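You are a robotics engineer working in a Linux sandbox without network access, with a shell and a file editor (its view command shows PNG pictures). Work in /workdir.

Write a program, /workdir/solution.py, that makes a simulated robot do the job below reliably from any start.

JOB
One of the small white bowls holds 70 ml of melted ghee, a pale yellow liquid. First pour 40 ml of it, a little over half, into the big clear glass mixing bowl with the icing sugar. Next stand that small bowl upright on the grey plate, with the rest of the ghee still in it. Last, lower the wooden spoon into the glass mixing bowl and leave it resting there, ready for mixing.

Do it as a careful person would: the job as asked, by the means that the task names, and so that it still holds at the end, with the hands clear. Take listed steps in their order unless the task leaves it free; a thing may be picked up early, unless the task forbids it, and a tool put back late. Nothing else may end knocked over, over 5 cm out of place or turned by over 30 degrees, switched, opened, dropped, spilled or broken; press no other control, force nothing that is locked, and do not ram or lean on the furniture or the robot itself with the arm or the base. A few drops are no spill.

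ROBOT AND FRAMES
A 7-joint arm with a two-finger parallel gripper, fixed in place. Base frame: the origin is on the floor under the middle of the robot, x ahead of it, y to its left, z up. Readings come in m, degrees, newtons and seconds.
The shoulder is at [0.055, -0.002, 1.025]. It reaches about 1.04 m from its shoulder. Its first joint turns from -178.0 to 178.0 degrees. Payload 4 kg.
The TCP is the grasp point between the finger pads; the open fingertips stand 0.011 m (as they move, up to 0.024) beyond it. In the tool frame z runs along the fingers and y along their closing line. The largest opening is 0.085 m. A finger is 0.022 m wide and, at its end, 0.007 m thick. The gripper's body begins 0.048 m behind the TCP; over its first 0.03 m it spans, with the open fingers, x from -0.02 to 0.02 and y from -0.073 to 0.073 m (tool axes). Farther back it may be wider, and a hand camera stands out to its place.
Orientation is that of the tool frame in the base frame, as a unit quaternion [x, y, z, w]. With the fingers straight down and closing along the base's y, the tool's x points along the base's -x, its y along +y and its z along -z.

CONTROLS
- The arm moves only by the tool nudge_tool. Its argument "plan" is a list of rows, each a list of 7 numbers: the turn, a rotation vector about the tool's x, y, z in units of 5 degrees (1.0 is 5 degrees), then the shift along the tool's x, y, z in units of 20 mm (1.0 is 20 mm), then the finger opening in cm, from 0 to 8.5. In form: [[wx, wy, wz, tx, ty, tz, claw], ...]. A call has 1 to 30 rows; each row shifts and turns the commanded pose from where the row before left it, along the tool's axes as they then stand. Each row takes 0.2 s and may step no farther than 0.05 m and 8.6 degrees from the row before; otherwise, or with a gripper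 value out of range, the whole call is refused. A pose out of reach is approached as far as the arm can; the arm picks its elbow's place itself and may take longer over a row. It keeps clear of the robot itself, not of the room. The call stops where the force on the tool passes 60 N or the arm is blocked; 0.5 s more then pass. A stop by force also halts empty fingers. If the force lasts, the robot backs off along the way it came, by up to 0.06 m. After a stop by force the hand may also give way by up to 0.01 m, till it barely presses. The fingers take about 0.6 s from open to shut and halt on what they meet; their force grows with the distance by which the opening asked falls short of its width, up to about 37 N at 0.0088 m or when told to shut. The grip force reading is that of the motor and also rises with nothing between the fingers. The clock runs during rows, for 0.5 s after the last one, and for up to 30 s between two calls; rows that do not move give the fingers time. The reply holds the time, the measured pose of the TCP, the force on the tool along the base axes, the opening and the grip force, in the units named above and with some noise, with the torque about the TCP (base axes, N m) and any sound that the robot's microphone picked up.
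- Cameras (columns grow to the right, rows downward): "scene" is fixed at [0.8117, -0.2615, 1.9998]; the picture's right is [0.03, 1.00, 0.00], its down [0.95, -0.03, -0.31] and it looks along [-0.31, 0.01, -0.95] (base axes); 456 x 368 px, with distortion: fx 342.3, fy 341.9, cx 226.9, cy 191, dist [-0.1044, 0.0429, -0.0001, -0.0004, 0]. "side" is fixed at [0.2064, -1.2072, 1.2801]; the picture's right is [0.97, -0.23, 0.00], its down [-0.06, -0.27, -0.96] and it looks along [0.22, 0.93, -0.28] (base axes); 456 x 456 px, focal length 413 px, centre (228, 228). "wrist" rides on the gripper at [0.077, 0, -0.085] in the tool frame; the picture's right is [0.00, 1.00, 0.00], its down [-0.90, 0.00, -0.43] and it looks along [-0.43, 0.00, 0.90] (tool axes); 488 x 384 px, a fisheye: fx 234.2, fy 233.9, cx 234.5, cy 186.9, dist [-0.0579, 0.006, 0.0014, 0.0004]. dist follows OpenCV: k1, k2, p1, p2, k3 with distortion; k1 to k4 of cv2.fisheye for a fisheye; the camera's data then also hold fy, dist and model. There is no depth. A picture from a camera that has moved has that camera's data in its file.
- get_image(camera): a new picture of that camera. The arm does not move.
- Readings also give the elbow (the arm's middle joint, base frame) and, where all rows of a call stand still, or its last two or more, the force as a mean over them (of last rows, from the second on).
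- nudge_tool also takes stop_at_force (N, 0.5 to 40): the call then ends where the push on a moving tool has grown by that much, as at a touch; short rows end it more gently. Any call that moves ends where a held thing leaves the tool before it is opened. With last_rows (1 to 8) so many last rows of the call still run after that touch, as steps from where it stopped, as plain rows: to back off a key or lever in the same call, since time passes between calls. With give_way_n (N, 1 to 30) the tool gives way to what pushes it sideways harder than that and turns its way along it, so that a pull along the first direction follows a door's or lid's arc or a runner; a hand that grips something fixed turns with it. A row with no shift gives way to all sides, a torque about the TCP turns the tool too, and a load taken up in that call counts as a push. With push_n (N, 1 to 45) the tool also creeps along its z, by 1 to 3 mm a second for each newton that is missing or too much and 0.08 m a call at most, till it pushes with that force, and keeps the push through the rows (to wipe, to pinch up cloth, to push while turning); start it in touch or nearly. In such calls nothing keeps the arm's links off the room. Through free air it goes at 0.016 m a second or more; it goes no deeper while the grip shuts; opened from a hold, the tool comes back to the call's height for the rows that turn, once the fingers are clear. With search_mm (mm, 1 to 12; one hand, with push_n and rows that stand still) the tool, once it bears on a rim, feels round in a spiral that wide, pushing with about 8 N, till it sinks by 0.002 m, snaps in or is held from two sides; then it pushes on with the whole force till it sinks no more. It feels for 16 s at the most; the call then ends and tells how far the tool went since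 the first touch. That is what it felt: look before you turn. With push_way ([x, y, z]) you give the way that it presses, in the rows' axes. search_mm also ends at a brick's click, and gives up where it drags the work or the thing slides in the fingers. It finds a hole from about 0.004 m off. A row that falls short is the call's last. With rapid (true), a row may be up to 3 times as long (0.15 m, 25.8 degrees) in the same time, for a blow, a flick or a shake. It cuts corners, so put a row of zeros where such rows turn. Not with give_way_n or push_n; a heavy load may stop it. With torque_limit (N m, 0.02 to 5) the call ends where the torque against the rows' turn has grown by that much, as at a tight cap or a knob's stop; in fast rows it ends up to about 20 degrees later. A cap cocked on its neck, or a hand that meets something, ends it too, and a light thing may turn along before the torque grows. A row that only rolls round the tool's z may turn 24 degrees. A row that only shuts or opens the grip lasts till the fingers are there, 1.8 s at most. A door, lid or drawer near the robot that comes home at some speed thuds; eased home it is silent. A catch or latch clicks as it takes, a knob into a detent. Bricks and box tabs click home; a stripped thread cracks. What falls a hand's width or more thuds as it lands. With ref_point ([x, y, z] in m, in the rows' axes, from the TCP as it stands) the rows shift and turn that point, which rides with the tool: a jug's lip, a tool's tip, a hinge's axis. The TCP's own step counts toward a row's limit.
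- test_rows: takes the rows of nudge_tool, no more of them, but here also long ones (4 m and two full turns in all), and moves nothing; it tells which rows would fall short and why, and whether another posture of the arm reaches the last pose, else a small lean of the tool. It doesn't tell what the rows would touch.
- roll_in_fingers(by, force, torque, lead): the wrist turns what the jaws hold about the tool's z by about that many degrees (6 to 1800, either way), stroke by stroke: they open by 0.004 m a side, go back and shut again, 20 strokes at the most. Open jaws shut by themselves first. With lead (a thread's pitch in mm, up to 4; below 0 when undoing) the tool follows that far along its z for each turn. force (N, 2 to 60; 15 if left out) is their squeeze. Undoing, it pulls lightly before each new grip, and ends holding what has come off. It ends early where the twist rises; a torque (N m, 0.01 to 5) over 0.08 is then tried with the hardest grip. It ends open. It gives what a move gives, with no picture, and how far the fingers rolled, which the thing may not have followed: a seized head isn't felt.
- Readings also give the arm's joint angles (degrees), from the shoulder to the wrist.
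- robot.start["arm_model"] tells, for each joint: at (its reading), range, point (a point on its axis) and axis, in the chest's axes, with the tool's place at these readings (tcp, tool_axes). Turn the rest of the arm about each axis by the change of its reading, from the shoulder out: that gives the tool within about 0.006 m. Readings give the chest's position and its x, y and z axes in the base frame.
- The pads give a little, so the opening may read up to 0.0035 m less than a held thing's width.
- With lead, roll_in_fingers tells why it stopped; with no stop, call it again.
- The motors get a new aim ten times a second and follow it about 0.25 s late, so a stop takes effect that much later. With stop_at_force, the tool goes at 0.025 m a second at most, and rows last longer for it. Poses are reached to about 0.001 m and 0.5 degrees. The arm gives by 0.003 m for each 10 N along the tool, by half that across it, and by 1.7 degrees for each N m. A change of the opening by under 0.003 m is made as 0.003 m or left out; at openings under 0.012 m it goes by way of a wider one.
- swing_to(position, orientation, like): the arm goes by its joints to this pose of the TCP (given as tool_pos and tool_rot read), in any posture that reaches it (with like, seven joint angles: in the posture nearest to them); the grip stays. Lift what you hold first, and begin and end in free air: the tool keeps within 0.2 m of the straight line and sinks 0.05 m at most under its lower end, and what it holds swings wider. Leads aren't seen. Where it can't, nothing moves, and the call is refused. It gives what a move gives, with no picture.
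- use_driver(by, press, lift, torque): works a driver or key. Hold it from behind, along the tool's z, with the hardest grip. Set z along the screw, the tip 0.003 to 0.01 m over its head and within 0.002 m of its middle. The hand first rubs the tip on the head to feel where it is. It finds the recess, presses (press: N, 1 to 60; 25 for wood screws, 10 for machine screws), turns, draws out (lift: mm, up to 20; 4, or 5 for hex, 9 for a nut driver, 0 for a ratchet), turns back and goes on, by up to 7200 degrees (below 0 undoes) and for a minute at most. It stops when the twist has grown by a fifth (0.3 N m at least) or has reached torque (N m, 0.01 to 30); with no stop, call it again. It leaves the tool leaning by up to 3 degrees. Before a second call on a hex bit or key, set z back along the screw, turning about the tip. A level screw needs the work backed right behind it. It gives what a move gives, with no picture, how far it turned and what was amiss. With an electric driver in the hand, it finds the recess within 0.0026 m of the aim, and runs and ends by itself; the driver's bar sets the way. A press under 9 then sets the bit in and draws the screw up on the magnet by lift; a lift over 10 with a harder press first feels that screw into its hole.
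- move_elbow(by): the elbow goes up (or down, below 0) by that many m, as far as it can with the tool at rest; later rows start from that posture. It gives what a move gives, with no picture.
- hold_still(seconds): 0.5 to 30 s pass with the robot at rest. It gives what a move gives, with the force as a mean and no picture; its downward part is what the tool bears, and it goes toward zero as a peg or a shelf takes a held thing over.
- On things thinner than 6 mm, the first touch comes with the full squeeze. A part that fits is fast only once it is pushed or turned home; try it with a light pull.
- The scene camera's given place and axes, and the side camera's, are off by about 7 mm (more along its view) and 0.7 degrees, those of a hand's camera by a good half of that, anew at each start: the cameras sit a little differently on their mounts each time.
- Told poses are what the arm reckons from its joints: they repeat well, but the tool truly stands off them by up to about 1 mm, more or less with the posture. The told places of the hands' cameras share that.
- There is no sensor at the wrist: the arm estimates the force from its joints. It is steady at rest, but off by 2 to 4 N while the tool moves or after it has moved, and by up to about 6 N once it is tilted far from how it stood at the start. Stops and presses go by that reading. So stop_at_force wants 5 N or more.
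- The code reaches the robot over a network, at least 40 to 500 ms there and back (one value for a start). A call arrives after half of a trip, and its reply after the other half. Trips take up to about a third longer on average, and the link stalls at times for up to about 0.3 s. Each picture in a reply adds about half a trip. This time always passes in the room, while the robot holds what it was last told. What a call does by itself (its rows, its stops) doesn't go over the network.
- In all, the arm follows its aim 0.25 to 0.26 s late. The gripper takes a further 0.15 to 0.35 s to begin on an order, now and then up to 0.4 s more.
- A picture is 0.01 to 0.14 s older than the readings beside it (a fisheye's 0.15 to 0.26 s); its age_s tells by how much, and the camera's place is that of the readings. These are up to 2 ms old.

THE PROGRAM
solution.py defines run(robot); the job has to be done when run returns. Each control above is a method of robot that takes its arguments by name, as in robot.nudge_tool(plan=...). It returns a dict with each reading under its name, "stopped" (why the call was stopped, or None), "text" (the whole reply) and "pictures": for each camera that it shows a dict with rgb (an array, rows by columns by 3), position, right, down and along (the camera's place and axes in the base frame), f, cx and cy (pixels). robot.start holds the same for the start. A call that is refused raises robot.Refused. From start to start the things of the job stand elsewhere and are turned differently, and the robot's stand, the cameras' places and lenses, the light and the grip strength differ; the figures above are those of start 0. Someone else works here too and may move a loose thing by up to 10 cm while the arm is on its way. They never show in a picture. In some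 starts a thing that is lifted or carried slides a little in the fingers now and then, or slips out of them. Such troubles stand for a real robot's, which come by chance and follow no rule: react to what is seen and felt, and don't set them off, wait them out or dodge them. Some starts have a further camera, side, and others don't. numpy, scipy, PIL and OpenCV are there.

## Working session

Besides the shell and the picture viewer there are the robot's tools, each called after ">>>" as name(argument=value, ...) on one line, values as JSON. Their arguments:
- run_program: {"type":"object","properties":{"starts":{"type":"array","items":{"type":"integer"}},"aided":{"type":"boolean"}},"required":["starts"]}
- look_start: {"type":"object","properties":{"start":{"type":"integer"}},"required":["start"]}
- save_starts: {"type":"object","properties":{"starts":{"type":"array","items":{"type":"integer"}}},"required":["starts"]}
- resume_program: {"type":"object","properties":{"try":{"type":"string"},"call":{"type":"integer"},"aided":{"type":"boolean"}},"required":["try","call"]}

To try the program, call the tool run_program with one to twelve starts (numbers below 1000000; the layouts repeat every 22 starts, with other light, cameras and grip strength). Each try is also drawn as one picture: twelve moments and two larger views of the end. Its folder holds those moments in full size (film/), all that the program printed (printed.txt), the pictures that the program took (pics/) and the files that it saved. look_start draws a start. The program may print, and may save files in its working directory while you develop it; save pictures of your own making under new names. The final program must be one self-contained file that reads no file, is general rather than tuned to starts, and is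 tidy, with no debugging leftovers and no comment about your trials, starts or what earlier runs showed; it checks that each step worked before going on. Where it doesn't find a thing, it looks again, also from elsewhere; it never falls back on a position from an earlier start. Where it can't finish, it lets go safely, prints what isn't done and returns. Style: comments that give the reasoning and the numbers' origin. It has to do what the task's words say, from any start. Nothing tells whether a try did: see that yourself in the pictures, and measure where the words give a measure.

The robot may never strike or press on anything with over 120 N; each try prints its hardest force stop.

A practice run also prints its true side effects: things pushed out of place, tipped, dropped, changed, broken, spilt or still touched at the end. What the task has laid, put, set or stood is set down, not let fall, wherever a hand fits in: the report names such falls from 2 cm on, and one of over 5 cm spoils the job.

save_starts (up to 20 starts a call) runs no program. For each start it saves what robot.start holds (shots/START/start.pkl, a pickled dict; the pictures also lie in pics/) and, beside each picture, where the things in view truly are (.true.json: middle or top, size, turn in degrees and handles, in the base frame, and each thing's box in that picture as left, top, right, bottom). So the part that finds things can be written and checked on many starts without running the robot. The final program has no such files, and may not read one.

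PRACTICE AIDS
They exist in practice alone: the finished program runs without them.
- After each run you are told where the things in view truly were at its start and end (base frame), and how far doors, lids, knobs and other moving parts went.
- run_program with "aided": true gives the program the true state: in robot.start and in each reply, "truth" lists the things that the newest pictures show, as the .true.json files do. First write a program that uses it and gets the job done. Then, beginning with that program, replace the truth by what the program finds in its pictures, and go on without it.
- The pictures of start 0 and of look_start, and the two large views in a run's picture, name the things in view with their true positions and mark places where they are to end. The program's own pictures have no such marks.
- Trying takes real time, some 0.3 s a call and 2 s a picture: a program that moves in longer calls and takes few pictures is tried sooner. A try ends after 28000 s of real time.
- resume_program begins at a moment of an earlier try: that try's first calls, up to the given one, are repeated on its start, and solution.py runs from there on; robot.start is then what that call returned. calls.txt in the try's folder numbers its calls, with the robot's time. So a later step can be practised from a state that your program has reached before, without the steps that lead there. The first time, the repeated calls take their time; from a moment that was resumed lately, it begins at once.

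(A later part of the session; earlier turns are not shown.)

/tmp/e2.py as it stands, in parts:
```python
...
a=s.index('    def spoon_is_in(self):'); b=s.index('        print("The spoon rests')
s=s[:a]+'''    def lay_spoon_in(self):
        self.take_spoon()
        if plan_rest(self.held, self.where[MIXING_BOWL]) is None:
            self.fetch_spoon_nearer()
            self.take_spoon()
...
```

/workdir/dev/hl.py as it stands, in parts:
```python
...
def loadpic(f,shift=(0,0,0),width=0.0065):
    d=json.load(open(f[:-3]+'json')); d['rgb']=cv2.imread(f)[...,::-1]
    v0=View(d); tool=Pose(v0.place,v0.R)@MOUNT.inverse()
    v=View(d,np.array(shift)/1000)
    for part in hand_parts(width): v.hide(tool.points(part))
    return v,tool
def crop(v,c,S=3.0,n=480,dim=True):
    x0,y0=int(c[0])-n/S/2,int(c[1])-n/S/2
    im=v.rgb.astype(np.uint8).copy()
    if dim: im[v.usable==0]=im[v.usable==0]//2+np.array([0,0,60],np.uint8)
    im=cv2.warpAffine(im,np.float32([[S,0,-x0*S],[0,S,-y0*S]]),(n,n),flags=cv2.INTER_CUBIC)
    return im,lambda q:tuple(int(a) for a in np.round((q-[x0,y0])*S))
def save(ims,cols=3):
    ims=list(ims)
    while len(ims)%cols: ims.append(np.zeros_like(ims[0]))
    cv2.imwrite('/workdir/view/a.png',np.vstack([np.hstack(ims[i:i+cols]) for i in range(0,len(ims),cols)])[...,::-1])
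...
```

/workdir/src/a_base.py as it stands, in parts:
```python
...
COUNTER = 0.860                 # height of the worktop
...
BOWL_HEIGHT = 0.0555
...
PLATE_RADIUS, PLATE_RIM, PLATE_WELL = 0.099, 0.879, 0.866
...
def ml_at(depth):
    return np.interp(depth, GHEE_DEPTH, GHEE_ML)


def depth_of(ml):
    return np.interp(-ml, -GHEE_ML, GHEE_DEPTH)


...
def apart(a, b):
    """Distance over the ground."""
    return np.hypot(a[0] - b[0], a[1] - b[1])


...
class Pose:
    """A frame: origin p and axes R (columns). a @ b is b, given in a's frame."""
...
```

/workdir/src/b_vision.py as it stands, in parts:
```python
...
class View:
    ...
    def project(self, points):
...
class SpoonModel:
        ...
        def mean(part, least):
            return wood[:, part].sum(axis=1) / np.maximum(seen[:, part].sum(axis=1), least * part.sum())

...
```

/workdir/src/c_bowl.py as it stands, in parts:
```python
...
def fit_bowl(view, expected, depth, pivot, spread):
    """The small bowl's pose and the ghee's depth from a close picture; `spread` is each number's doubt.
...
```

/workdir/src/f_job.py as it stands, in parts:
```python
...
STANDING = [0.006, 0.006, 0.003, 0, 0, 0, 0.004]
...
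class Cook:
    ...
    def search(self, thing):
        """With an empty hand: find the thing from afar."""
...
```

>>> run_program(starts=[212,213,214,215,216,217,218,219,220,221,222,223])

```text
start 212: the program ran to its end; ended at 212 s after 107 calls; force stops 0; side effects: none; picture: runs/035_start212/film.png
truly, at the start (base frame, m): small bowl middle [0.885, -0.112, 0.888], turned -96.0 degrees; mixing bowl middle [0.742, -0.423, 0.919], turned -180.0 degrees; side plate middle [0.385, -0.02, 0.87], turned 129.0 degrees; wooden spoon middle [0.376, -0.558, 0.868], turned 87.0 degrees
truly, at the end (base frame, m): small bowl middle [0.384, -0.012, 0.894], turned -136.0 degrees; mixing bowl middle [0.742, -0.423, 0.919], turned -180.0 degrees; side plate middle [0.385, -0.02, 0.87], turned 129.0 degrees; wooden spoon middle [0.759, -0.375, 0.942], turned -106.0 degrees; pinch bowl middle [0.663, -0.211, 0.881], turned -90.0 degrees; place mat middle [0.76, -0.416, 0.861], its own corners [[0.52, -0.25, 0.862], [0.52, -0.583, 0.862], [1.0, -0.583, 0.862], [1.0, -0.25, 0.862]], 100% lying open; fluted ramekin middle [0.737, -0.18, 0.879], turned -90.0 degrees
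truly, parts that move: kitchen scale tare button slides from 0 (shut) to 2 (open) mm: -0 at the start, -0 to -0 on the way, -0 at the end
Poured about 40 ml of ghee; 31 ml are left.
The small bowl stands on the plate.
Could not yet lay the spoon into the mixing bowl: the spoon is not where it was.
The spoon rests in the mixing bowl.

start 213: the program ran to its end; ended at 208 s after 112 calls; force stops 0; side effects: none; picture: runs/035_start213/film.png
truly, at the start (base frame, m): small bowl middle [0.798, -0.242, 0.888], turned -48.0 degrees; mixing bowl middle [0.8, -0.483, 0.919], turned -90.0 degrees; side plate middle [0.286, -0.315, 0.87], turned 81.0 degrees; wooden spoon middle [0.298, -0.727, 0.868], turned 48.0 degrees; dish of chopped pistachios middle [0.55, -0.05, 0.875], turned -90.0 degrees; pestle middle [0.53, 0.15, 0.879], turned -82.0 degrees; ramekin of semolina middle [0.67, -0.04, 0.883], turned -90.0 degrees; pinch bowl middle [0.613, -0.261, 0.881], turned -90.0 degrees
truly, at the end (base frame, m): small bowl middle [0.286, -0.317, 0.894], turned -127.0 degrees; mixing bowl middle [0.8, -0.483, 0.919], turned -90.0 degrees; side plate middle [0.286, -0.315, 0.87], turned 81.0 degrees; wooden spoon middle [0.826, -0.44, 0.944], turned -125.0 degrees; pinch bowl middle [0.613, -0.261, 0.881], turned -90.0 degrees; place mat middle [0.71, -0.466, 0.861], its own corners [[0.47, -0.3, 0.862], [0.47, -0.632, 0.862], [0.95, -0.633, 0.862], [0.95, -0.3, 0.862]], 100% lying open; fluted ramekin middle [0.687, -0.23, 0.879], turned -90.0 degrees
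truly, parts that move: kitchen scale tare button slides from 0 (shut) to 2 (open) mm: -0 at the start, -0 to -0 on the way, -0 at the end; dial turns from 0 (shut) to 355 (open) degrees: 0 at the start, 0 to 0 on the way, 0 at the end
Poured about 38 ml of ghee; 32 ml are left.
The small bowl stands on the plate.
The spoon rests in the mixing bowl.

start 214: the program ran to its end; ended at 182 s after 111 calls; force stops 0; side effects: none; picture: runs/035_start214/film.png
truly, at the start (base frame, m): small bowl middle [0.78, -0.255, 0.888], turned -90.0 degrees; mixing bowl middle [0.639, -0.472, 0.919], turned 180.0 degrees; side plate middle [0.322, -0.219, 0.87], turned 153.0 degrees; wooden spoon middle [0.288, -0.651, 0.868], turned -116.0 degrees; dish of chopped pistachios middle [0.55, -0.05, 0.875], turned -90.0 degrees; pinch bowl middle [0.613, -0.261, 0.881], turned -90.0 degrees
truly, at the end (base frame, m): small bowl middle [0.325, -0.221, 0.894], turned -148.0 degrees; mixing bowl middle [0.639, -0.472, 0.919], turned 180.0 degrees; side plate middle [0.322, -0.219, 0.87], turned 153.0 degrees; wooden spoon middle [0.605, -0.442, 0.943], turned -39.0 degrees; pinch bowl middle [0.613, -0.261, 0.881], turned -90.0 degrees; fluted ramekin middle [0.687, -0.23, 0.879], turned -90.0 degrees; place mat middle [0.71, -0.466, 0.861], its own corners [[0.47, -0.3, 0.862], [0.47, -0.633, 0.862], [0.95, -0.633, 0.862], [0.95, -0.3, 0.862]], 100% lying open
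truly, parts that move: kitchen scale tare button slides from 0 (shut) to 2 (open) mm: -0 at the start, -0 to -0 on the way, -0 at the end; utensil drawer slides from 0 (shut) to 340 (open) mm: 0 at the start, 0 to 0 on the way, 0 at the end; linen drawer slides from 0 (shut) to 340 (open) mm: 0 at the start, 0 to 0 on the way, 0 at the end
Poured about 40 ml of ghee; 31 ml are left.
The small bowl stands on the plate.
Could not yet lay the spoon into the mixing bowl: stopped in row 3: the held thing left the tool; the commanded pose is now the measured one.
The spoon rests in the mixing bowl.

start 215: the program ran to its end; ended at 203 s after 97 calls; force stops 0; side effects: none; picture: runs/035_start215/film.png
truly, at the start (base frame, m): small bowl middle [0.889, -0.254, 0.888], turned -8.0 degrees; mixing bowl middle [0.79, -0.483, 0.919], turned 80.0 degrees; side plate middle [0.358, -0.181, 0.87], turned 152.0 degrees; wooden spoon middle [0.345, -0.646, 0.868], turned 95.0 degrees
truly, at the end (base frame, m): small bowl middle [0.364, -0.181, 0.894], turned -67.0 degrees; mixing bowl middle [0.79, -0.483, 0.919], turned 80.0 degrees; side plate middle [0.358, -0.181, 0.87], turned 152.0 degrees; wooden spoon middle [0.83, -0.447, 0.941], turned -137.0 degrees; pinch bowl middle [0.663, -0.261, 0.881], turned -90.0 degrees; place mat middle [0.76, -0.466, 0.861], its own corners [[0.52, -0.3, 0.862], [0.52, -0.632, 0.862], [1.0, -0.633, 0.862], [1.0, -0.3, 0.862]], 100% lying open; fluted ramekin middle [0.737, -0.23, 0.879], turned -90.0 degrees
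truly, parts that move: kitchen scale tare button slides from 0 (shut) to 2 (open) mm: -0 at the start, -0 to -0 on the way, -0 at the end; dial turns from 0 (shut) to 355 (open) degrees: 0 at the start, 0 to 0 on the way, 0 at the end
Poured about 38 ml of ghee; 31 ml are left.
The small bowl stands on the plate.
The spoon rests in the mixing bowl.

start 216: the program ran to its end; ended at 197 s after 122 calls; force stops 0; side effects: none; picture: runs/035_start216/film.png
truly, at the start (base frame, m): small bowl middle [0.802, 0.327, 0.888], turned 179.0 degrees; mixing bowl middle [0.664, 0.066, 0.919], turned 98.0 degrees; side plate middle [0.288, 0.336, 0.87], turned -102.0 degrees; wooden spoon middle [0.299, 0.062, 0.868], turned 61.0 degrees; pinch bowl middle [0.563, 0.289, 0.881], turned -90.0 degrees; dish of chopped pistachios middle [0.5, 0.5, 0.875], turned -90.0 degrees; fluted ramekin middle [0.637, 0.32, 0.879], turned -90.0 degrees
truly, at the end (base frame, m): small bowl middle [0.285, 0.334, 0.894], turned -158.0 degrees; mixing bowl middle [0.664, 0.066, 0.919], turned 98.0 degrees; side plate middle [0.288, 0.336, 0.87], turned -102.0 degrees; wooden spoon middle [0.645, 0.112, 0.942], turned -69.0 degrees; place mat middle [0.66, 0.084, 0.861], its own corners [[0.42, 0.251, 0.862], [0.42, -0.082, 0.862], [0.9, -0.083, 0.862], [0.9, 0.25, 0.862]], 100% lying open; pinch bowl middle [0.563, 0.289, 0.881], turned -90.0 degrees; spatula middle [0.53, -0.185, 0.864], turned -8.0 degrees
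truly, parts that move: kitchen scale tare button slides from 0 (shut) to 2 (open) mm: -0 at the start, -0 to -0 on the way, -0 at the end
Poured about 41 ml of ghee; 29 ml are left.
The small bowl stands on the plate.
Could not yet lay the spoon into the mixing bowl: stopped in row 1: the held thing left the tool; the commanded pose is now the measured one.
Could not yet lay the spoon into the mixing bowl: stopped in row 3: the held thing left the tool; the commanded pose is now the measured one.
The spoon rests in the mixing bowl.

start 217: the program ran to its end; ended at 187 s after 105 calls; force stops 0; side effects: none; picture: runs/035_start217/film.png
truly, at the start (base frame, m): small bowl middle [0.811, -0.118, 0.888], turned 108.0 degrees; mixing bowl middle [0.734, -0.459, 0.919], turned -17.0 degrees; side plate middle [0.298, -0.017, 0.87], turned 62.0 degrees; wooden spoon middle [0.298, -0.602, 0.868], turned -89.0 degrees; dish of chopped pistachios middle [0.55, 0.0, 0.875], turned -90.0 degrees; pestle middle [0.53, 0.2, 0.879], turned -82.0 degrees
truly, at the end (base frame, m): small bowl middle [0.302, -0.022, 0.894], turned 45.0 degrees; mixing bowl middle [0.734, -0.459, 0.919], turned -17.0 degrees; side plate middle [0.298, -0.017, 0.87], turned 62.0 degrees; wooden spoon middle [0.69, -0.429, 0.947], turned -33.0 degrees; pinch bowl middle [0.613, -0.211, 0.881], turned -90.0 degrees; place mat middle [0.71, -0.416, 0.861], its own corners [[0.47, -0.249, 0.862], [0.47, -0.582, 0.862], [0.95, -0.583, 0.862], [0.95, -0.25, 0.862]], 100% lying open; fluted ramekin middle [0.687, -0.18, 0.879], turned -90.0 degrees
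truly, parts that move: kitchen scale tare button slides from 0 (shut) to 2 (open) mm: -0 at the start, -0 to -0 on the way, -0 at the end
Poured about 40 ml of ghee; 30 ml are left.
The small bowl stands on the plate.
Could not yet lay the spoon into the mixing bowl: the spoon is not where it was.
The spoon rests in the mixing bowl.

start 218: the program ran to its end; ended at 181 s after 102 calls; force stops 0; side effects: none; picture: runs/035_start218/film.png
truly, at the start (base frame, m): small bowl middle [0.323, -0.774, 0.888], turned 125.0 degrees; mixing bowl middle [0.048, -0.802, 0.919], turned 169.0 degrees; side plate middle [0.393, -0.31, 0.87], turned -169.0 degrees; wooden spoon middle [0.112, -0.231, 0.868], turned -153.0 degrees
truly, at the end (base frame, m): small bowl middle [0.393, -0.31, 0.894], turned 152.0 degrees; mixing bowl middle [0.048, -0.802, 0.919], turned 169.0 degrees; side plate middle [0.393, -0.31, 0.87], turned -169.0 degrees; wooden spoon middle [0.094, -0.809, 0.945], turned 164.0 degrees; place mat middle [0.084, -0.66, 0.861], its own corners [[0.25, -0.42, 0.862], [-0.083, -0.42, 0.862], [-0.083, -0.9, 0.862], [0.25, -0.9, 0.862]], 100% lying open; pinch bowl middle [0.289, -0.563, 0.881], turned 180.0 degrees; fluted ramekin middle [0.32, -0.637, 0.879], turned 180.0 degrees; spatula middle [-0.185, -0.53, 0.864], turned -98.0 degrees
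truly, parts that move: kitchen scale tare button slides from 0 (shut) to 2 (open) mm: -0 at the start, -0 to -0 on the way, -0 at the end; dial turns from 0 (shut) to 355 (open) degrees: 0 at the start, 0 to 0 on the way, 0 at the end
Poured about 40 ml of ghee; 30 ml are left.
The small bowl stands on the plate.
Could not yet lay the spoon into the mixing bowl: the fingers met something beside the spoon.
The spoon rests in the mixing bowl.

start 219: the program ran to its end; ended at 197 s after 123 calls; force stops 0; side effects: none; picture: runs/035_start219/film.png
truly, at the start (base frame, m): small bowl middle [0.793, -0.17, 0.888], turned -9.0 degrees; mixing bowl middle [0.652, -0.483, 0.919], turned -177.0 degrees; side plate middle [0.271, -0.018, 0.87], turned -82.0 degrees; wooden spoon middle [0.304, -0.557, 0.868], turned -134.0 degrees
truly, at the end (base frame, m): small bowl middle [0.272, -0.021, 0.894], turned -85.0 degrees; mixing bowl middle [0.653, -0.484, 0.919], turned -177.0 degrees; side plate middle [0.271, -0.018, 0.87], turned -82.0 degrees; wooden spoon middle [0.618, -0.455, 0.943], turned -40.0 degrees; pinch bowl middle [0.613, -0.211, 0.881], turned -90.0 degrees; place mat middle [0.71, -0.416, 0.861], its own corners [[0.47, -0.25, 0.862], [0.47, -0.582, 0.862], [0.95, -0.583, 0.862], [0.95, -0.25, 0.862]], 100% lying open; fluted ramekin middle [0.687, -0.18, 0.879], turned -90.0 degrees
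truly, parts that move: kitchen scale tare button slides from 0 (shut) to 2 (open) mm: -0 at the start, -0 to -0 on the way, -0 at the end
Poured about 41 ml of ghee; 29 ml are left.
Could not yet stand the small bowl on the plate: the bowl has slid too far for the way to the plate.
The small bowl stands on the plate.
The spoon rests in the mixing bowl.

start 220: the program ran to its end; ended at 176 s after 95 calls; force stops 0; side effects: none; picture: runs/035_start220/film.png
truly, at the start (base frame, m): small bowl middle [0.826, -0.154, 0.888], turned 180.0 degrees; mixing bowl middle [0.587, -0.394, 0.919], turned -175.0 degrees; side plate middle [0.295, -0.051, 0.87], turned -19.0 degrees; wooden spoon middle [0.257, -0.504, 0.868], turned -76.0 degrees; pinch bowl middle [0.613, -0.161, 0.881], turned -90.0 degrees; dish of chopped pistachios middle [0.55, 0.05, 0.875], turned -90.0 degrees
truly, at the end (base frame, m): small bowl middle [0.296, -0.051, 0.894], turned 115.0 degrees; mixing bowl middle [0.587, -0.395, 0.919], turned -175.0 degrees; side plate middle [0.295, -0.051, 0.87], turned -19.0 degrees; wooden spoon middle [0.592, -0.347, 0.942], turned -97.0 degrees; pinch bowl middle [0.613, -0.161, 0.881], turned -90.0 degrees; fluted ramekin middle [0.687, -0.13, 0.879], turned -90.0 degrees
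truly, parts that move: kitchen scale tare button slides from 0 (shut) to 2 (open) mm: -0 at the start, -0 to -0 on the way, -0 at the end
Poured about 40 ml of ghee; 30 ml are left.
The small bowl stands on the plate.
The spoon rests in the mixing bowl.

start 221: the program ran to its end; ended at 180 s after 89 calls; force stops 0; side effects: none; picture: runs/035_start221/film.png
truly, at the start (base frame, m): small bowl middle [0.798, -0.245, 0.888], turned 67.0 degrees; mixing bowl middle [0.746, -0.475, 0.919], turned 88.0 degrees; side plate middle [0.312, -0.204, 0.87], turned 106.0 degrees; wooden spoon middle [0.411, -0.516, 0.869], turned 163.0 degrees; pestle middle [0.53, 0.15, 0.879], turned -82.0 degrees; dish of chopped pistachios middle [0.55, -0.05, 0.875], turned -90.0 degrees; ramekin of semolina middle [0.67, -0.04, 0.883], turned -90.0 degrees; mortar middle [0.69, 0.15, 0.905], turned -90.0 degrees
truly, at the end (base frame, m): small bowl middle [0.315, -0.209, 0.894], turned 0.0 degrees; mixing bowl middle [0.746, -0.476, 0.919], turned 88.0 degrees; side plate middle [0.312, -0.204, 0.87], turned 106.0 degrees; wooden spoon middle [0.775, -0.43, 0.941], turned -125.0 degrees; pinch bowl middle [0.613, -0.261, 0.881], turned -90.0 degrees; fluted ramekin middle [0.687, -0.23, 0.879], turned -90.0 degrees; place mat middle [0.71, -0.466, 0.861], its own corners [[0.47, -0.3, 0.862], [0.47, -0.632, 0.862], [0.95, -0.633, 0.862], [0.95, -0.3, 0.862]], 100% lying open
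truly, parts that move: kitchen scale tare button slides from 0 (shut) to 2 (open) mm: -0 at the start, -0 to -0 on the way, -0 at the end; utensil drawer slides from 0 (shut) to 340 (open) mm: 0 at the start, 0 to 0 on the way, 0 at the end; linen drawer slides from 0 (shut) to 340 (open) mm: 0 at the start, 0 to 0 on the way, 0 at the end
Poured about 39 ml of ghee; 31 ml are left.
The small bowl stands on the plate.
The spoon rests in the mixing bowl.

start 222: the program ran to its end; ended at 143 s after 86 calls; force stops 0; side effects: none; picture: runs/035_start222/film.png
truly, at the start (base frame, m): small bowl middle [0.803, -0.169, 0.888], turned 108.0 degrees; mixing bowl middle [0.663, -0.5, 0.919], turned -12.0 degrees; side plate middle [0.326, -0.144, 0.87], turned 89.0 degrees; wooden spoon middle [0.306, -0.521, 0.868], turned -138.0 degrees
truly, at the end (base frame, m): small bowl middle [0.327, -0.14, 0.894], turned 37.0 degrees; mixing bowl middle [0.663, -0.5, 0.919], turned -12.0 degrees; side plate middle [0.326, -0.144, 0.87], turned 89.0 degrees; wooden spoon middle [0.628, -0.468, 0.945], turned -40.0 degrees; pinch bowl middle [0.613, -0.261, 0.881], turned -90.0 degrees; place mat middle [0.71, -0.466, 0.861], its own corners [[0.47, -0.299, 0.862], [0.47, -0.632, 0.862], [0.95, -0.633, 0.862], [0.95, -0.3, 0.862]], 100% lying open; fluted ramekin middle [0.687, -0.23, 0.879], turned -90.0 degrees
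truly, parts that move: kitchen scale tare button slides from 0 (shut) to 2 (open) mm: -0 at the start, -0 to -0 on the way, -0 at the end
Poured about 39 ml of ghee; 31 ml are left.
The small bowl stands on the plate.
The spoon rests in the mixing bowl.

start 223: the program ran to its end; ended at 147 s after 84 calls; force stops 0; side effects: none; picture: runs/035_start223/film.png
truly, at the start (base frame, m): small bowl middle [0.78, 0.3, 0.888], turned -128.0 degrees; mixing bowl middle [0.682, 0.049, 0.919], turned 105.0 degrees; side plate middle [0.248, 0.262, 0.87], turned 90.0 degrees; wooden spoon middle [0.271, 0.014, 0.868], turned -15.0 degrees
truly, at the end (base frame, m): small bowl middle [0.248, 0.266, 0.894], turned -141.0 degrees; mixing bowl middle [0.682, 0.049, 0.919], turned 105.0 degrees; side plate middle [0.248, 0.262, 0.87], turned 90.0 degrees; wooden spoon middle [0.662, 0.093, 0.943], turned -71.0 degrees; place mat middle [0.66, 0.084, 0.861], its own corners [[0.42, 0.251, 0.862], [0.42, -0.082, 0.862], [0.9, -0.083, 0.862], [0.9, 0.25, 0.862]], 100% lying open; spatula middle [0.53, -0.185, 0.864], turned -8.0 degrees; pinch bowl middle [0.563, 0.289, 0.881], turned -90.0 degrees
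truly, parts that move: kitchen scale tare button slides from 0 (shut) to 2 (open) mm: -0 at the start, -0 to -0 on the way, -0 at the end
Poured about 39 ml of ghee; 31 ml are left.
The small bowl stands on the plate.
The spoon rests in the mixing bowl.
```

```bash
cd /workdir && ls runs/035_start216/film | head -20; python3 - <<'E'
import cv2,glob,numpy as np
ims=[]
for s in range(212,224):
    f=cv2.imread(f'runs/035_start{s}/film.png')
    im=cv2.imread(sorted(glob.glob(f'runs/035_start{s}/pics/*_wrist.png'))[-1])
    im=cv2.resize(im,(400,315)); cv2.putText(im,str(s),(5,20),0,0.7,(0,255,255),2); ims.append(im)
cv2.imwrite('view/a.png',np.vstack([np.hstack(ims[i:i+4]) for i in range(0,12,4)]))
E
for s in 214 216; do echo == $s; sed -n '70,125p' runs/035_start$s/calls.txt | awk '{printf "%s:%s:%s ", $1,$2,substr($4,1,5)}'; echo; done
```

```text
00_0s.png
01_21s.png
02_32s.png
03_49s.png
04_61s.png
05_79s.png
06_92s.png
07_112s.png
08_126s.png
09_149s.png
10_168s.png
11_197s.png
== 214
70:113.2:get_i 71:115.1:nudge 72:116.3:nudge 73:120.4:swing 74:122.0:nudge 75:122.1:get_i 76:123.3:nudge 77:126.1:nudge 78:126.2:get_i 79:127.6:nudge 80:128.9:nudge 81:130.5:hold_ 82:131.8:nudge 83:133.6:nudge 84:135.2:nudge 85:139.3:swing 86:139.5:get_i 87:142.0:swing 88:142.8:nudge 89:142.8:get_i 90:144.8:nudge 91:145.9:nudge 92:150.1:swing 93:151.6:nudge 94:151.7:get_i 95:152.9:nudge 96:155.7:nudge 97:155.7:get_i 98:157.6:nudge 99:158.7:nudge 100:160.7:nudge 101:164.8:nudge 102:166.0:nudge 103:166.1:get_i 104:171.9:nudge 105:174.7:nudge 106:175.9:nudge 107:177.0:nudge 108:178.7:nudge 109:181.4:swing 110:181.5:get_i 
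== 216
70:113.8:nudge 71:113.9:get_i 72:115.1:nudge 73:117.7:nudge 74:117.8:get_i 75:119.4:nudge 76:120.6:nudge 77:121.2:nudge 78:122.7:hold_ 79:124.1:nudge 80:125.9:nudge 81:127.5:nudge 82:130.5:swing 83:130.5:get_i 84:133.1:swing 85:133.2:get_i 86:135.0:nudge 87:137.9:swing 88:139.5:nudge 89:139.6:get_i 90:140.8:nudge 91:143.3:nudge 92:143.4:get_i 93:144.9:nudge 94:146.2:nudge 95:147.7:hold_ 96:149.1:nudge 97:150.9:nudge 98:152.5:nudge 99:155.4:swing 100:155.5:get_i 101:158.1:swing 102:158.2:get_i 103:160.0:nudge 104:162.7:swing 105:164.3:nudge 106:164.4:get_i 107:165.7:nudge 108:168.4:nudge 109:168.5:get_i 110:170.0:nudge 111:171.2:nudge 112:172.9:nudge 113:179.1:nudge 114:180.1:nudge 115:180.2:get_i 116:185.5:nudge 117:188.2:nudge 118:189.8:nudge 119:191.0:nudge 120:192.7:nudge 121:196.6:swing 122:196.6:get_i 
```

View /workdir/view/a.png

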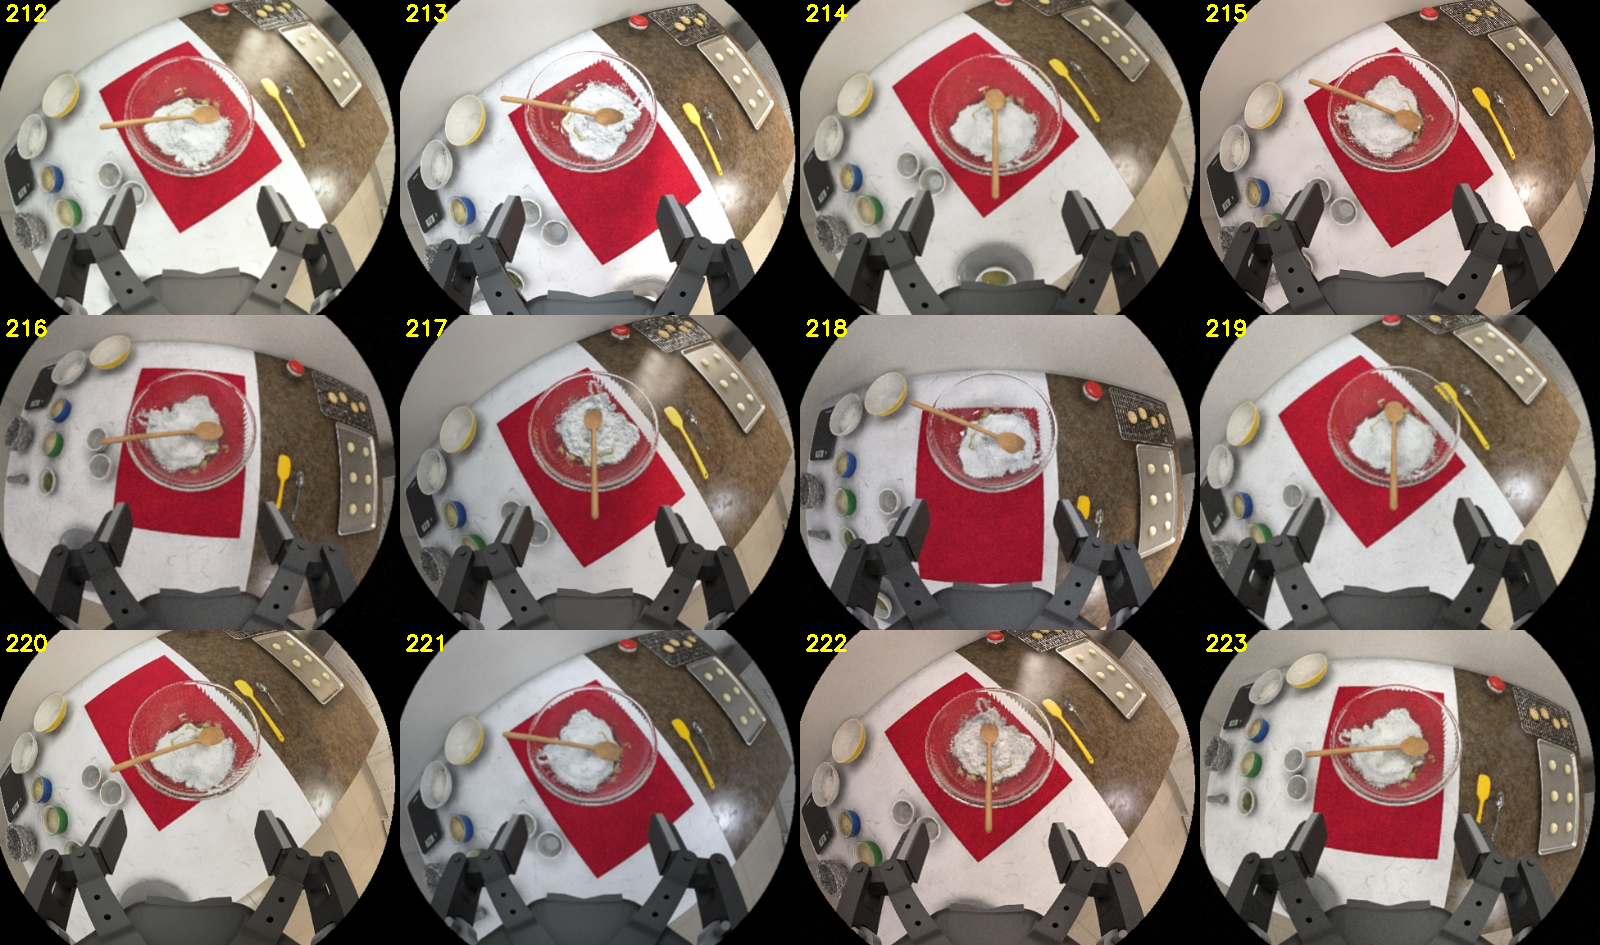

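View /workdir/runs/035_start216/film.png

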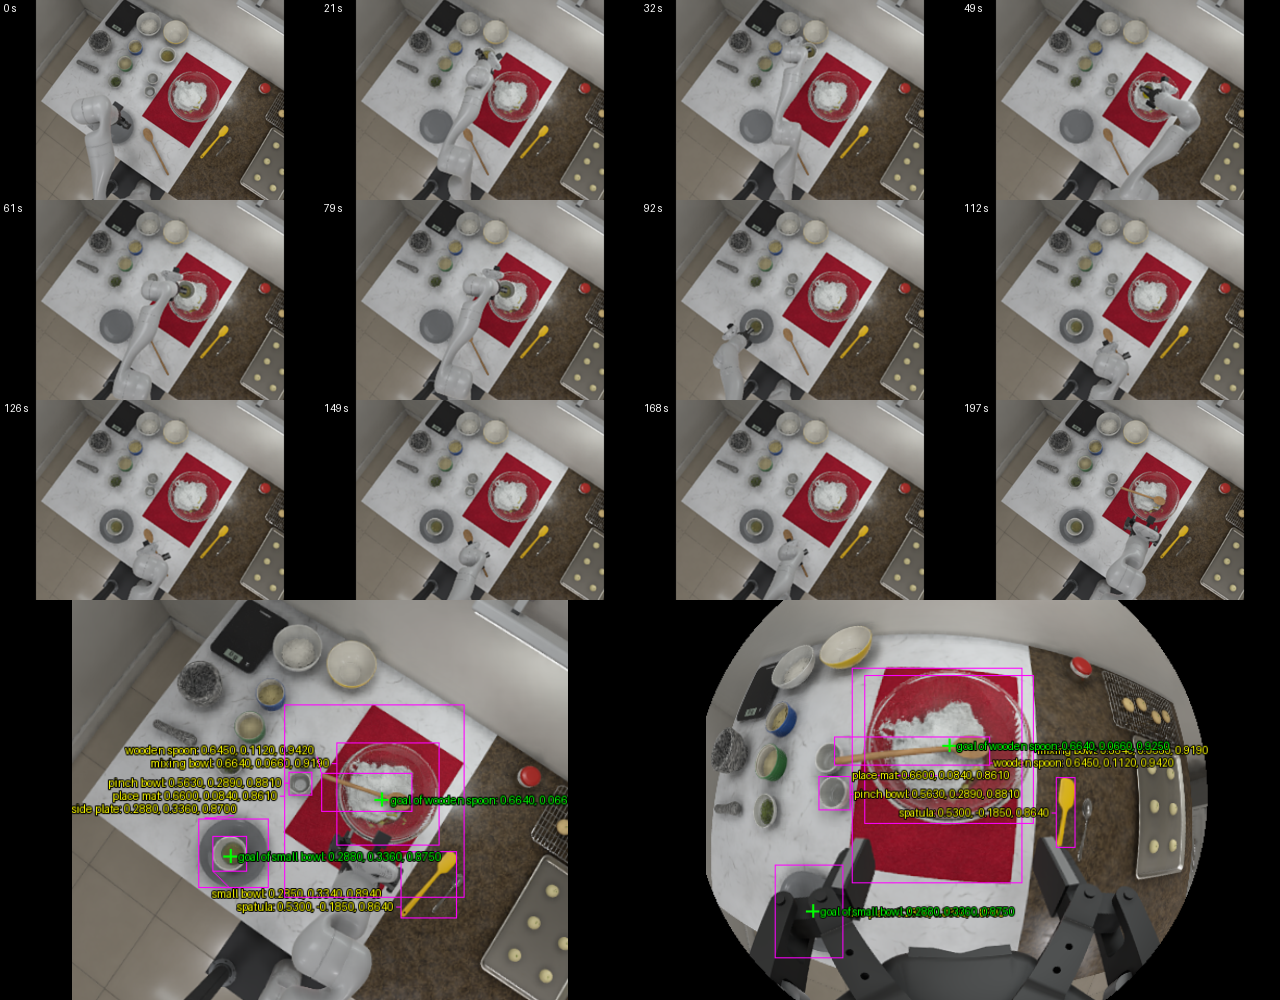

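```bash
cd /workdir && python3 - <<'E'
import glob,re,numpy as np
v=[]
for f in sorted(glob.glob('runs/0[12][0-9]_*/printed.txt')+glob.glob('runs/035_*/printed.txt')):
    m=re.search(r'Poured about (\d+) ml of ghee; (\d+)',open(f).read())
    if m and f[5:8]>='017': v.append((f[5:-12],int(m[1]),int(m[2])))
t=np.array([a+b for _,a,b in v]); print(len(v),'start ml',t.min(),t.max(),t.std().round(2),'poured',min(a for _,a,_ in v),max(a for _,a,_ in v))
print(np.bincount(t)[t.min():])
E
cat src/c_bowl.py; grep -h -i -o '"[a-z_ ]*\(ml\|fill\|liquid\|level\)[a-z_ ]*":[^,]*' shots/*/pics/*.true.json | sort | uniq -c | head
```

```text
77 start ml 69 72 0.57 poured 38 42
[ 2 41 33  1]
# ---------------------------------------------------------------- the small bowl from close by

BowlFit = namedtuple("BowlFit", "pose depth score")


class BowlModel:
    """The small bowl's rim and the ghee's shoreline, as they would look from one camera.

    A guess v has seven numbers: a shift and a turn of the expected pose, in the axes of
    `pivot` and about its origin, and a change of the ghee's depth. Guesses come in rows.
    """

    SPOKES = spokes(90)

    def __init__(self, view, expected, depth, pivot):
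        self.view, self.expected, self.depth, self.pivot = view, expected, depth, pivot

    def poses(self, v):
        return nudged(self.expected, self.pivot, v)

    def rim(self, v, grow=0.0):
        middles, axes = self.poses(v)
        return middles[:, None] + (BOWL_EDGE_RADIUS + grow) * self.SPOKES @ axes.transpose(0, 2, 1)

    def shore(self, v, grow=0.0):
        # The surface stays level: its middle hangs under the point where the normals of
        # the wall meet the bowl's axis.
        middles, axes = self.poses(v)
        depth = self.depth + v[:, 6:]
        radius, above, below = (np.interp(depth + d, GHEE_DEPTH, GHEE_RADIUS) for d in (0, -0.002, 0.002))
        hang = radius * (above - below) / 0.004
        centres = middles - axes[:, :, 2] * (depth - hang) - UP * hang
        return centres[:, None] + (radius + grow)[:, None] * self.SPOKES

    def in_the_open(self, v):
        """Which points of the shoreline show well clear of the near rim."""
        middles, axes = self.poses(v)
        sight, normal = self.shore(v) - self.view.place, axes[:, None, :, 2]
        share = ((middles - self.view.place)[:, None] * normal).sum(axis=2) / (sight * normal).sum(axis=2)
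        crossing = self.view.place + sight * share[..., None]
        return np.linalg.norm(crossing - middles[:, None], axis=2) < BOWL_EDGE_RADIUS - 0.003


def edge_near(image, pixels, outward, reach, blur):
    """The outward rise within `reach` pixels of each point: its place and slope.

    Of two that are alike it takes the outer one: the ghee's meniscus may mirror the wall.
    """
    step, margin = 0.25, 16
    offsets = np.arange(-reach / step - margin, reach / step + margin + 1) * step
    profiles = sample(image, pixels[:, None] + offsets[None, :, None] * outward[:, None])
    slopes = gaussian_filter1d(profiles, blur / step, axis=1, order=1) / step
    before, here, after = (slopes[:, margin + k:k - margin] for k in (-1, 0, 1))
    steepest = here.max(axis=1, keepdims=True)
    peaks = (here == steepest) | (here > before) & (here >= after) & (here > 0.4 * steepest)
    peak = np.argmax(peaks * np.arange(1, peaks.shape[1] + 1), axis=1)
    before, top, after = (slope[np.arange(len(peak)), peak] for slope in (before, here, after))
    between = np.clip(0.5 * (before - after) / np.minimum(before - 2 * top + after, -1e-9), -1, 1)
    return pixels + (offsets[margin + peak] + between * step)[:, None] * outward, top


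def fit_bowl(view, expected, depth, pivot, spread):
    """The small bowl's pose and the ghee's depth from a close picture; `spread` is each number's doubt.

    The rim alone fixes where the bowl is, for the ghee may sway. The shoreline then tells the depth.
    """
    model, spread = BowlModel(view, expected, depth, pivot), np.array(spread, float)
    red, _, blue = np.moveaxis(view.rgb + 10, -1, 0)
    # Per line: its points, where it shows, what rises outward across it and by how much.
    # The red channel is blind to the ghee's glow on the wall, the blue one keenest to it.
    lines = [(model.rim, lambda v: True, np.log(red), 0.08),
             (model.shore, model.in_the_open, np.log(blue * blue / red), 0.3)]

    def shares_matched(v, width):
        shares = []
        for points, shows, image, rise in lines:
            inner, outer = (view.project(points(v, grow)) for grow in (-width, width))
            counted = shows(v) & view.sees(inner) & view.sees(outer)
            match = np.clip((sample(image, outer) - sample(image, inner)) / rise, 0, 1)
            shares.append((match * counted).sum(axis=1) / np.maximum(counted.sum(axis=1), 25))
        return np.array(shares)

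    def settled(v, points, shows, image, free, reach, blur):
        """The guess with its `free` numbers changed, so that the line lies on its edge."""
        pixels = view.project(points(v[None])[0])
        along = np.roll(pixels, -1, axis=0) - np.roll(pixels, 1, axis=0)
        outward = unit(along[:, ::-1] * [1, -1])
        outward *= np.sign(np.sum(outward * (pixels - pixels.mean(axis=0))))
        found, slope = edge_near(image, pixels, outward, reach, blur)
        keep = shows & view.sees(pixels) & (slope > 2)

        def guess(u):
            changed = v.copy()
            changed[free] = u * spread[free]
            return changed

        def misfit(u):
            off = ((view.project(points(guess(u)[None])[0]) - found) * outward).sum(axis=1)
            return np.concatenate([off[keep], 0.7 * u])

        return guess(least_squares(misfit, v[free] / spread[free], loss="cauchy", f_scale=0.6).x)

    # Coarsely first, with an ever finer comb; then each line to a fraction of a pixel.
    v = best_guess([lambda guesses, width=width: shares_matched(guesses, width).sum(axis=0)
                    for width in (0.003, 0.0025, 0.002, 0.0015, 0.0015)], spread, 600)
    is_depth = np.arange(7) == 6
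    # The rim is rounded, so its edge is as soft as if blurred by 0.0008.
    blur = 0.0008 * view.focal[0] / np.linalg.norm(expected.p - view.place)
    for reach in (3, 2, 2):
        v = settled(v, model.rim, True, red, ~is_depth & (spread > 0), reach, blur)
    for reach in (5, 4, 3):
        v = settled(v, model.shore, model.in_the_open(v[None])[0], blue, is_depth, reach, 0.6)
    middles, axes = model.poses(v[None])
    rim, shore = shares_matched(v[None], 0.0015)[0, 0], shares_matched(v[None], 0.003)[1, 0]
    # A lamp mirrored in the ghee can hide the shoreline; the expected depth then stands.
    return BowlFit(Pose(middles[0], axes[0]), depth + (v[6] if shore > 0.5 else 0), (2 * rim + shore) / 3)
```

```bash
cd /workdir && cat > dev/tprior.py <<'E'
exec(open('/workdir/dev/hl.py').read())
import os
for run in sys.argv[1:]:
    fs=sorted(glob.glob(run+'/pics/*_wrist.png')); got=[]
    for f in fs[:14]:
        v,tool=loadpic(f,width=0.085)
        aim=tool.p+0.13*tool.R[:,2]
        if abs(aim[2]-COUNTER-BOWL_HEIGHT)<0.003: got.append((v,Pose(aim)))
    row=[]
    for ml in (50,60,70,80,92):
        row.append(np.mean([ml_at(fit_bowl(v,b,depth_of(ml),b,[0.008,0.008,0.006,0,0,0,0.004]).depth) for v,b in got[:2]]))
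    print(os.path.basename(run),len(got),np.array(row),flush=True)
E
(python3 dev/tprior.py runs/035_start21[2-7] > /tmp/o1 & python3 dev/tprior.py runs/035_start21[89] runs/035_start22* > /tmp/o2; wait); cat /tmp/o1 /tmp/o2
```

```text
035_start212 2 [70.6 70.6 70.7 70.7 70.7]
035_start213 4 [70.2 70.2 70.2 70.2 70.2]
035_start214 4 [69.8 69.8 69.8 69.8 69.8]
035_start215 4 [70.1 70.1 70.1 70.1 70.1]
035_start216 2 [70.2 70.2 70.2 70.3 70.3]
035_start217 2 [69.9 69.9 69.9 69.9 69.9]
035_start218 2 [70.7 70.7 70.8 70.8 70.8]
035_start219 4 [70.2 70.2 70.2 70.2 70.2]
035_start220 4 [70.7 70.7 70.7 70.7 70.7]
035_start221 2 [70. 70. 70. 70. 70.]
035_start222 2 [70.4 70.4 70.4 70.4 70.4]
035_start223 2 [70.4 70.4 70.4 70.4 70.4]
```

```bash
cd /workdir && cat > dev/tleft.py <<'E'
exec(open('/workdir/dev/hl.py').read())
end={212:(.384,-.012),213:(.286,-.317),214:(.325,-.221),215:(.364,-.181),216:(.285,.334),217:(.302,-.022),218:(.393,-.31),219:(.272,-.021),220:(.296,-.051),221:(.315,-.209),222:(.327,-.14),223:(.248,.266)}
start=dict(zip(range(212,224),[70.7,70.2,69.8,70.1,70.2,69.9,70.8,70.2,70.7,70.0,70.4,70.4]))
ims=[]
for s,xy in end.items():
    b=Pose([*xy,PLATE_WELL+BOWL_HEIGHT])
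    for f in sorted(glob.glob(f'/workdir/runs/035_start{s}/pics/*_wrist.png'))[::-1]:
        v,tool=loadpic(f,width=0.085)
        if abs(tool.p[2]-1.02)<0.002 and apart(tool.p,b.p)<0.09: break
    else: print(s,'none'); continue
    fits=[fit_bowl(v,b,depth_of(ml),b,STANDING if 0 else [0.006,0.006,0.003,0,0,0,0.004]) for ml in (20,42)]
    left=[ml_at(x.depth) for x in fits]
    print(s,np.array(left),'poured %.1f'%(start[s]-np.mean(left)),'score %.2f'%fits[0].score)
    ims.append(crop(v,v.project(b.p),S=1.2,n=300,dim=False)[0])
save(ims,4)
E
python3 dev/tleft.py
```

```text
212 [29.6 29.6] poured 41.1 score 0.95
213 [31.5 31.5] poured 38.7 score 0.89
214 [32.7 32.7] poured 37.1 score 1.00
215 [28.8 28.8] poured 41.3 score 1.00
216 [29. 29.] poured 41.2 score 1.00
217 [30.9 30.9] poured 39.0 score 0.94
218 [31.9 31.9] poured 38.9 score 0.94
219 [30.7 30.7] poured 39.5 score 0.98
220 [30.1 30.1] poured 40.6 score 0.98
221 [31.3 31.4] poured 38.6 score 1.00
222 [30.3 30.4] poured 40.1 score 0.96
223 [31.7 31.7] poured 38.7 score 1.00
```

View /workdir/view/a.png

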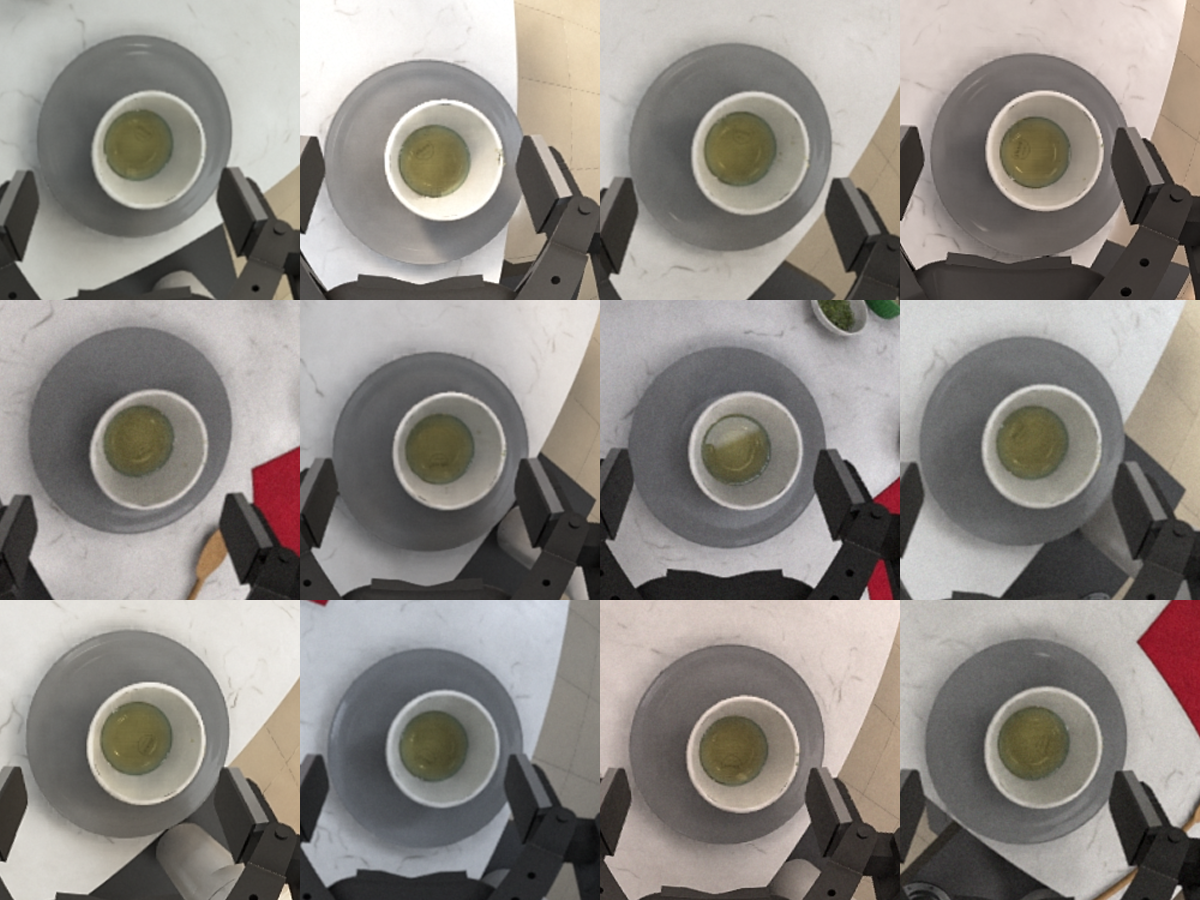

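```bash
cd /workdir && cmp solution.py runs/035_start223/solution.py && cmp solution.py runs/027_start200/solution.py && echo "same file as in both batches"; wc -l solution.py; grep -n -i -E 'open\(|truth|pickle|_dbg|debug|imwrite|\btrial|\btries\b|earlier run|start [0-9]' solution.py; grep -n 'print(' solution.py; awk 'length>119' solution.py | wc -l; python3 -m py_compile solution.py && echo compiles; rm -rf __pycache__
```

```text
same file as in both batches
1380 solution.py
450:    def in_the_open(self, v):
527:        v = settled(v, model.shore, model.in_the_open(v[None])[0], blue, is_depth, reach, 0.6)
1200:        print(f"Poured about {TO_POUR - self.excess():.0f} ml of ghee; {self.ml:.0f} ml are left.")
1242:        print("The small bowl stands on the plate.")
1338:        print("The spoon rests in the mixing bowl.")
1378:            print(f"Could not yet {steps[0][0]}: {trouble}.")
1380:        print(f"Not done: {task}.")
0
compiles
```

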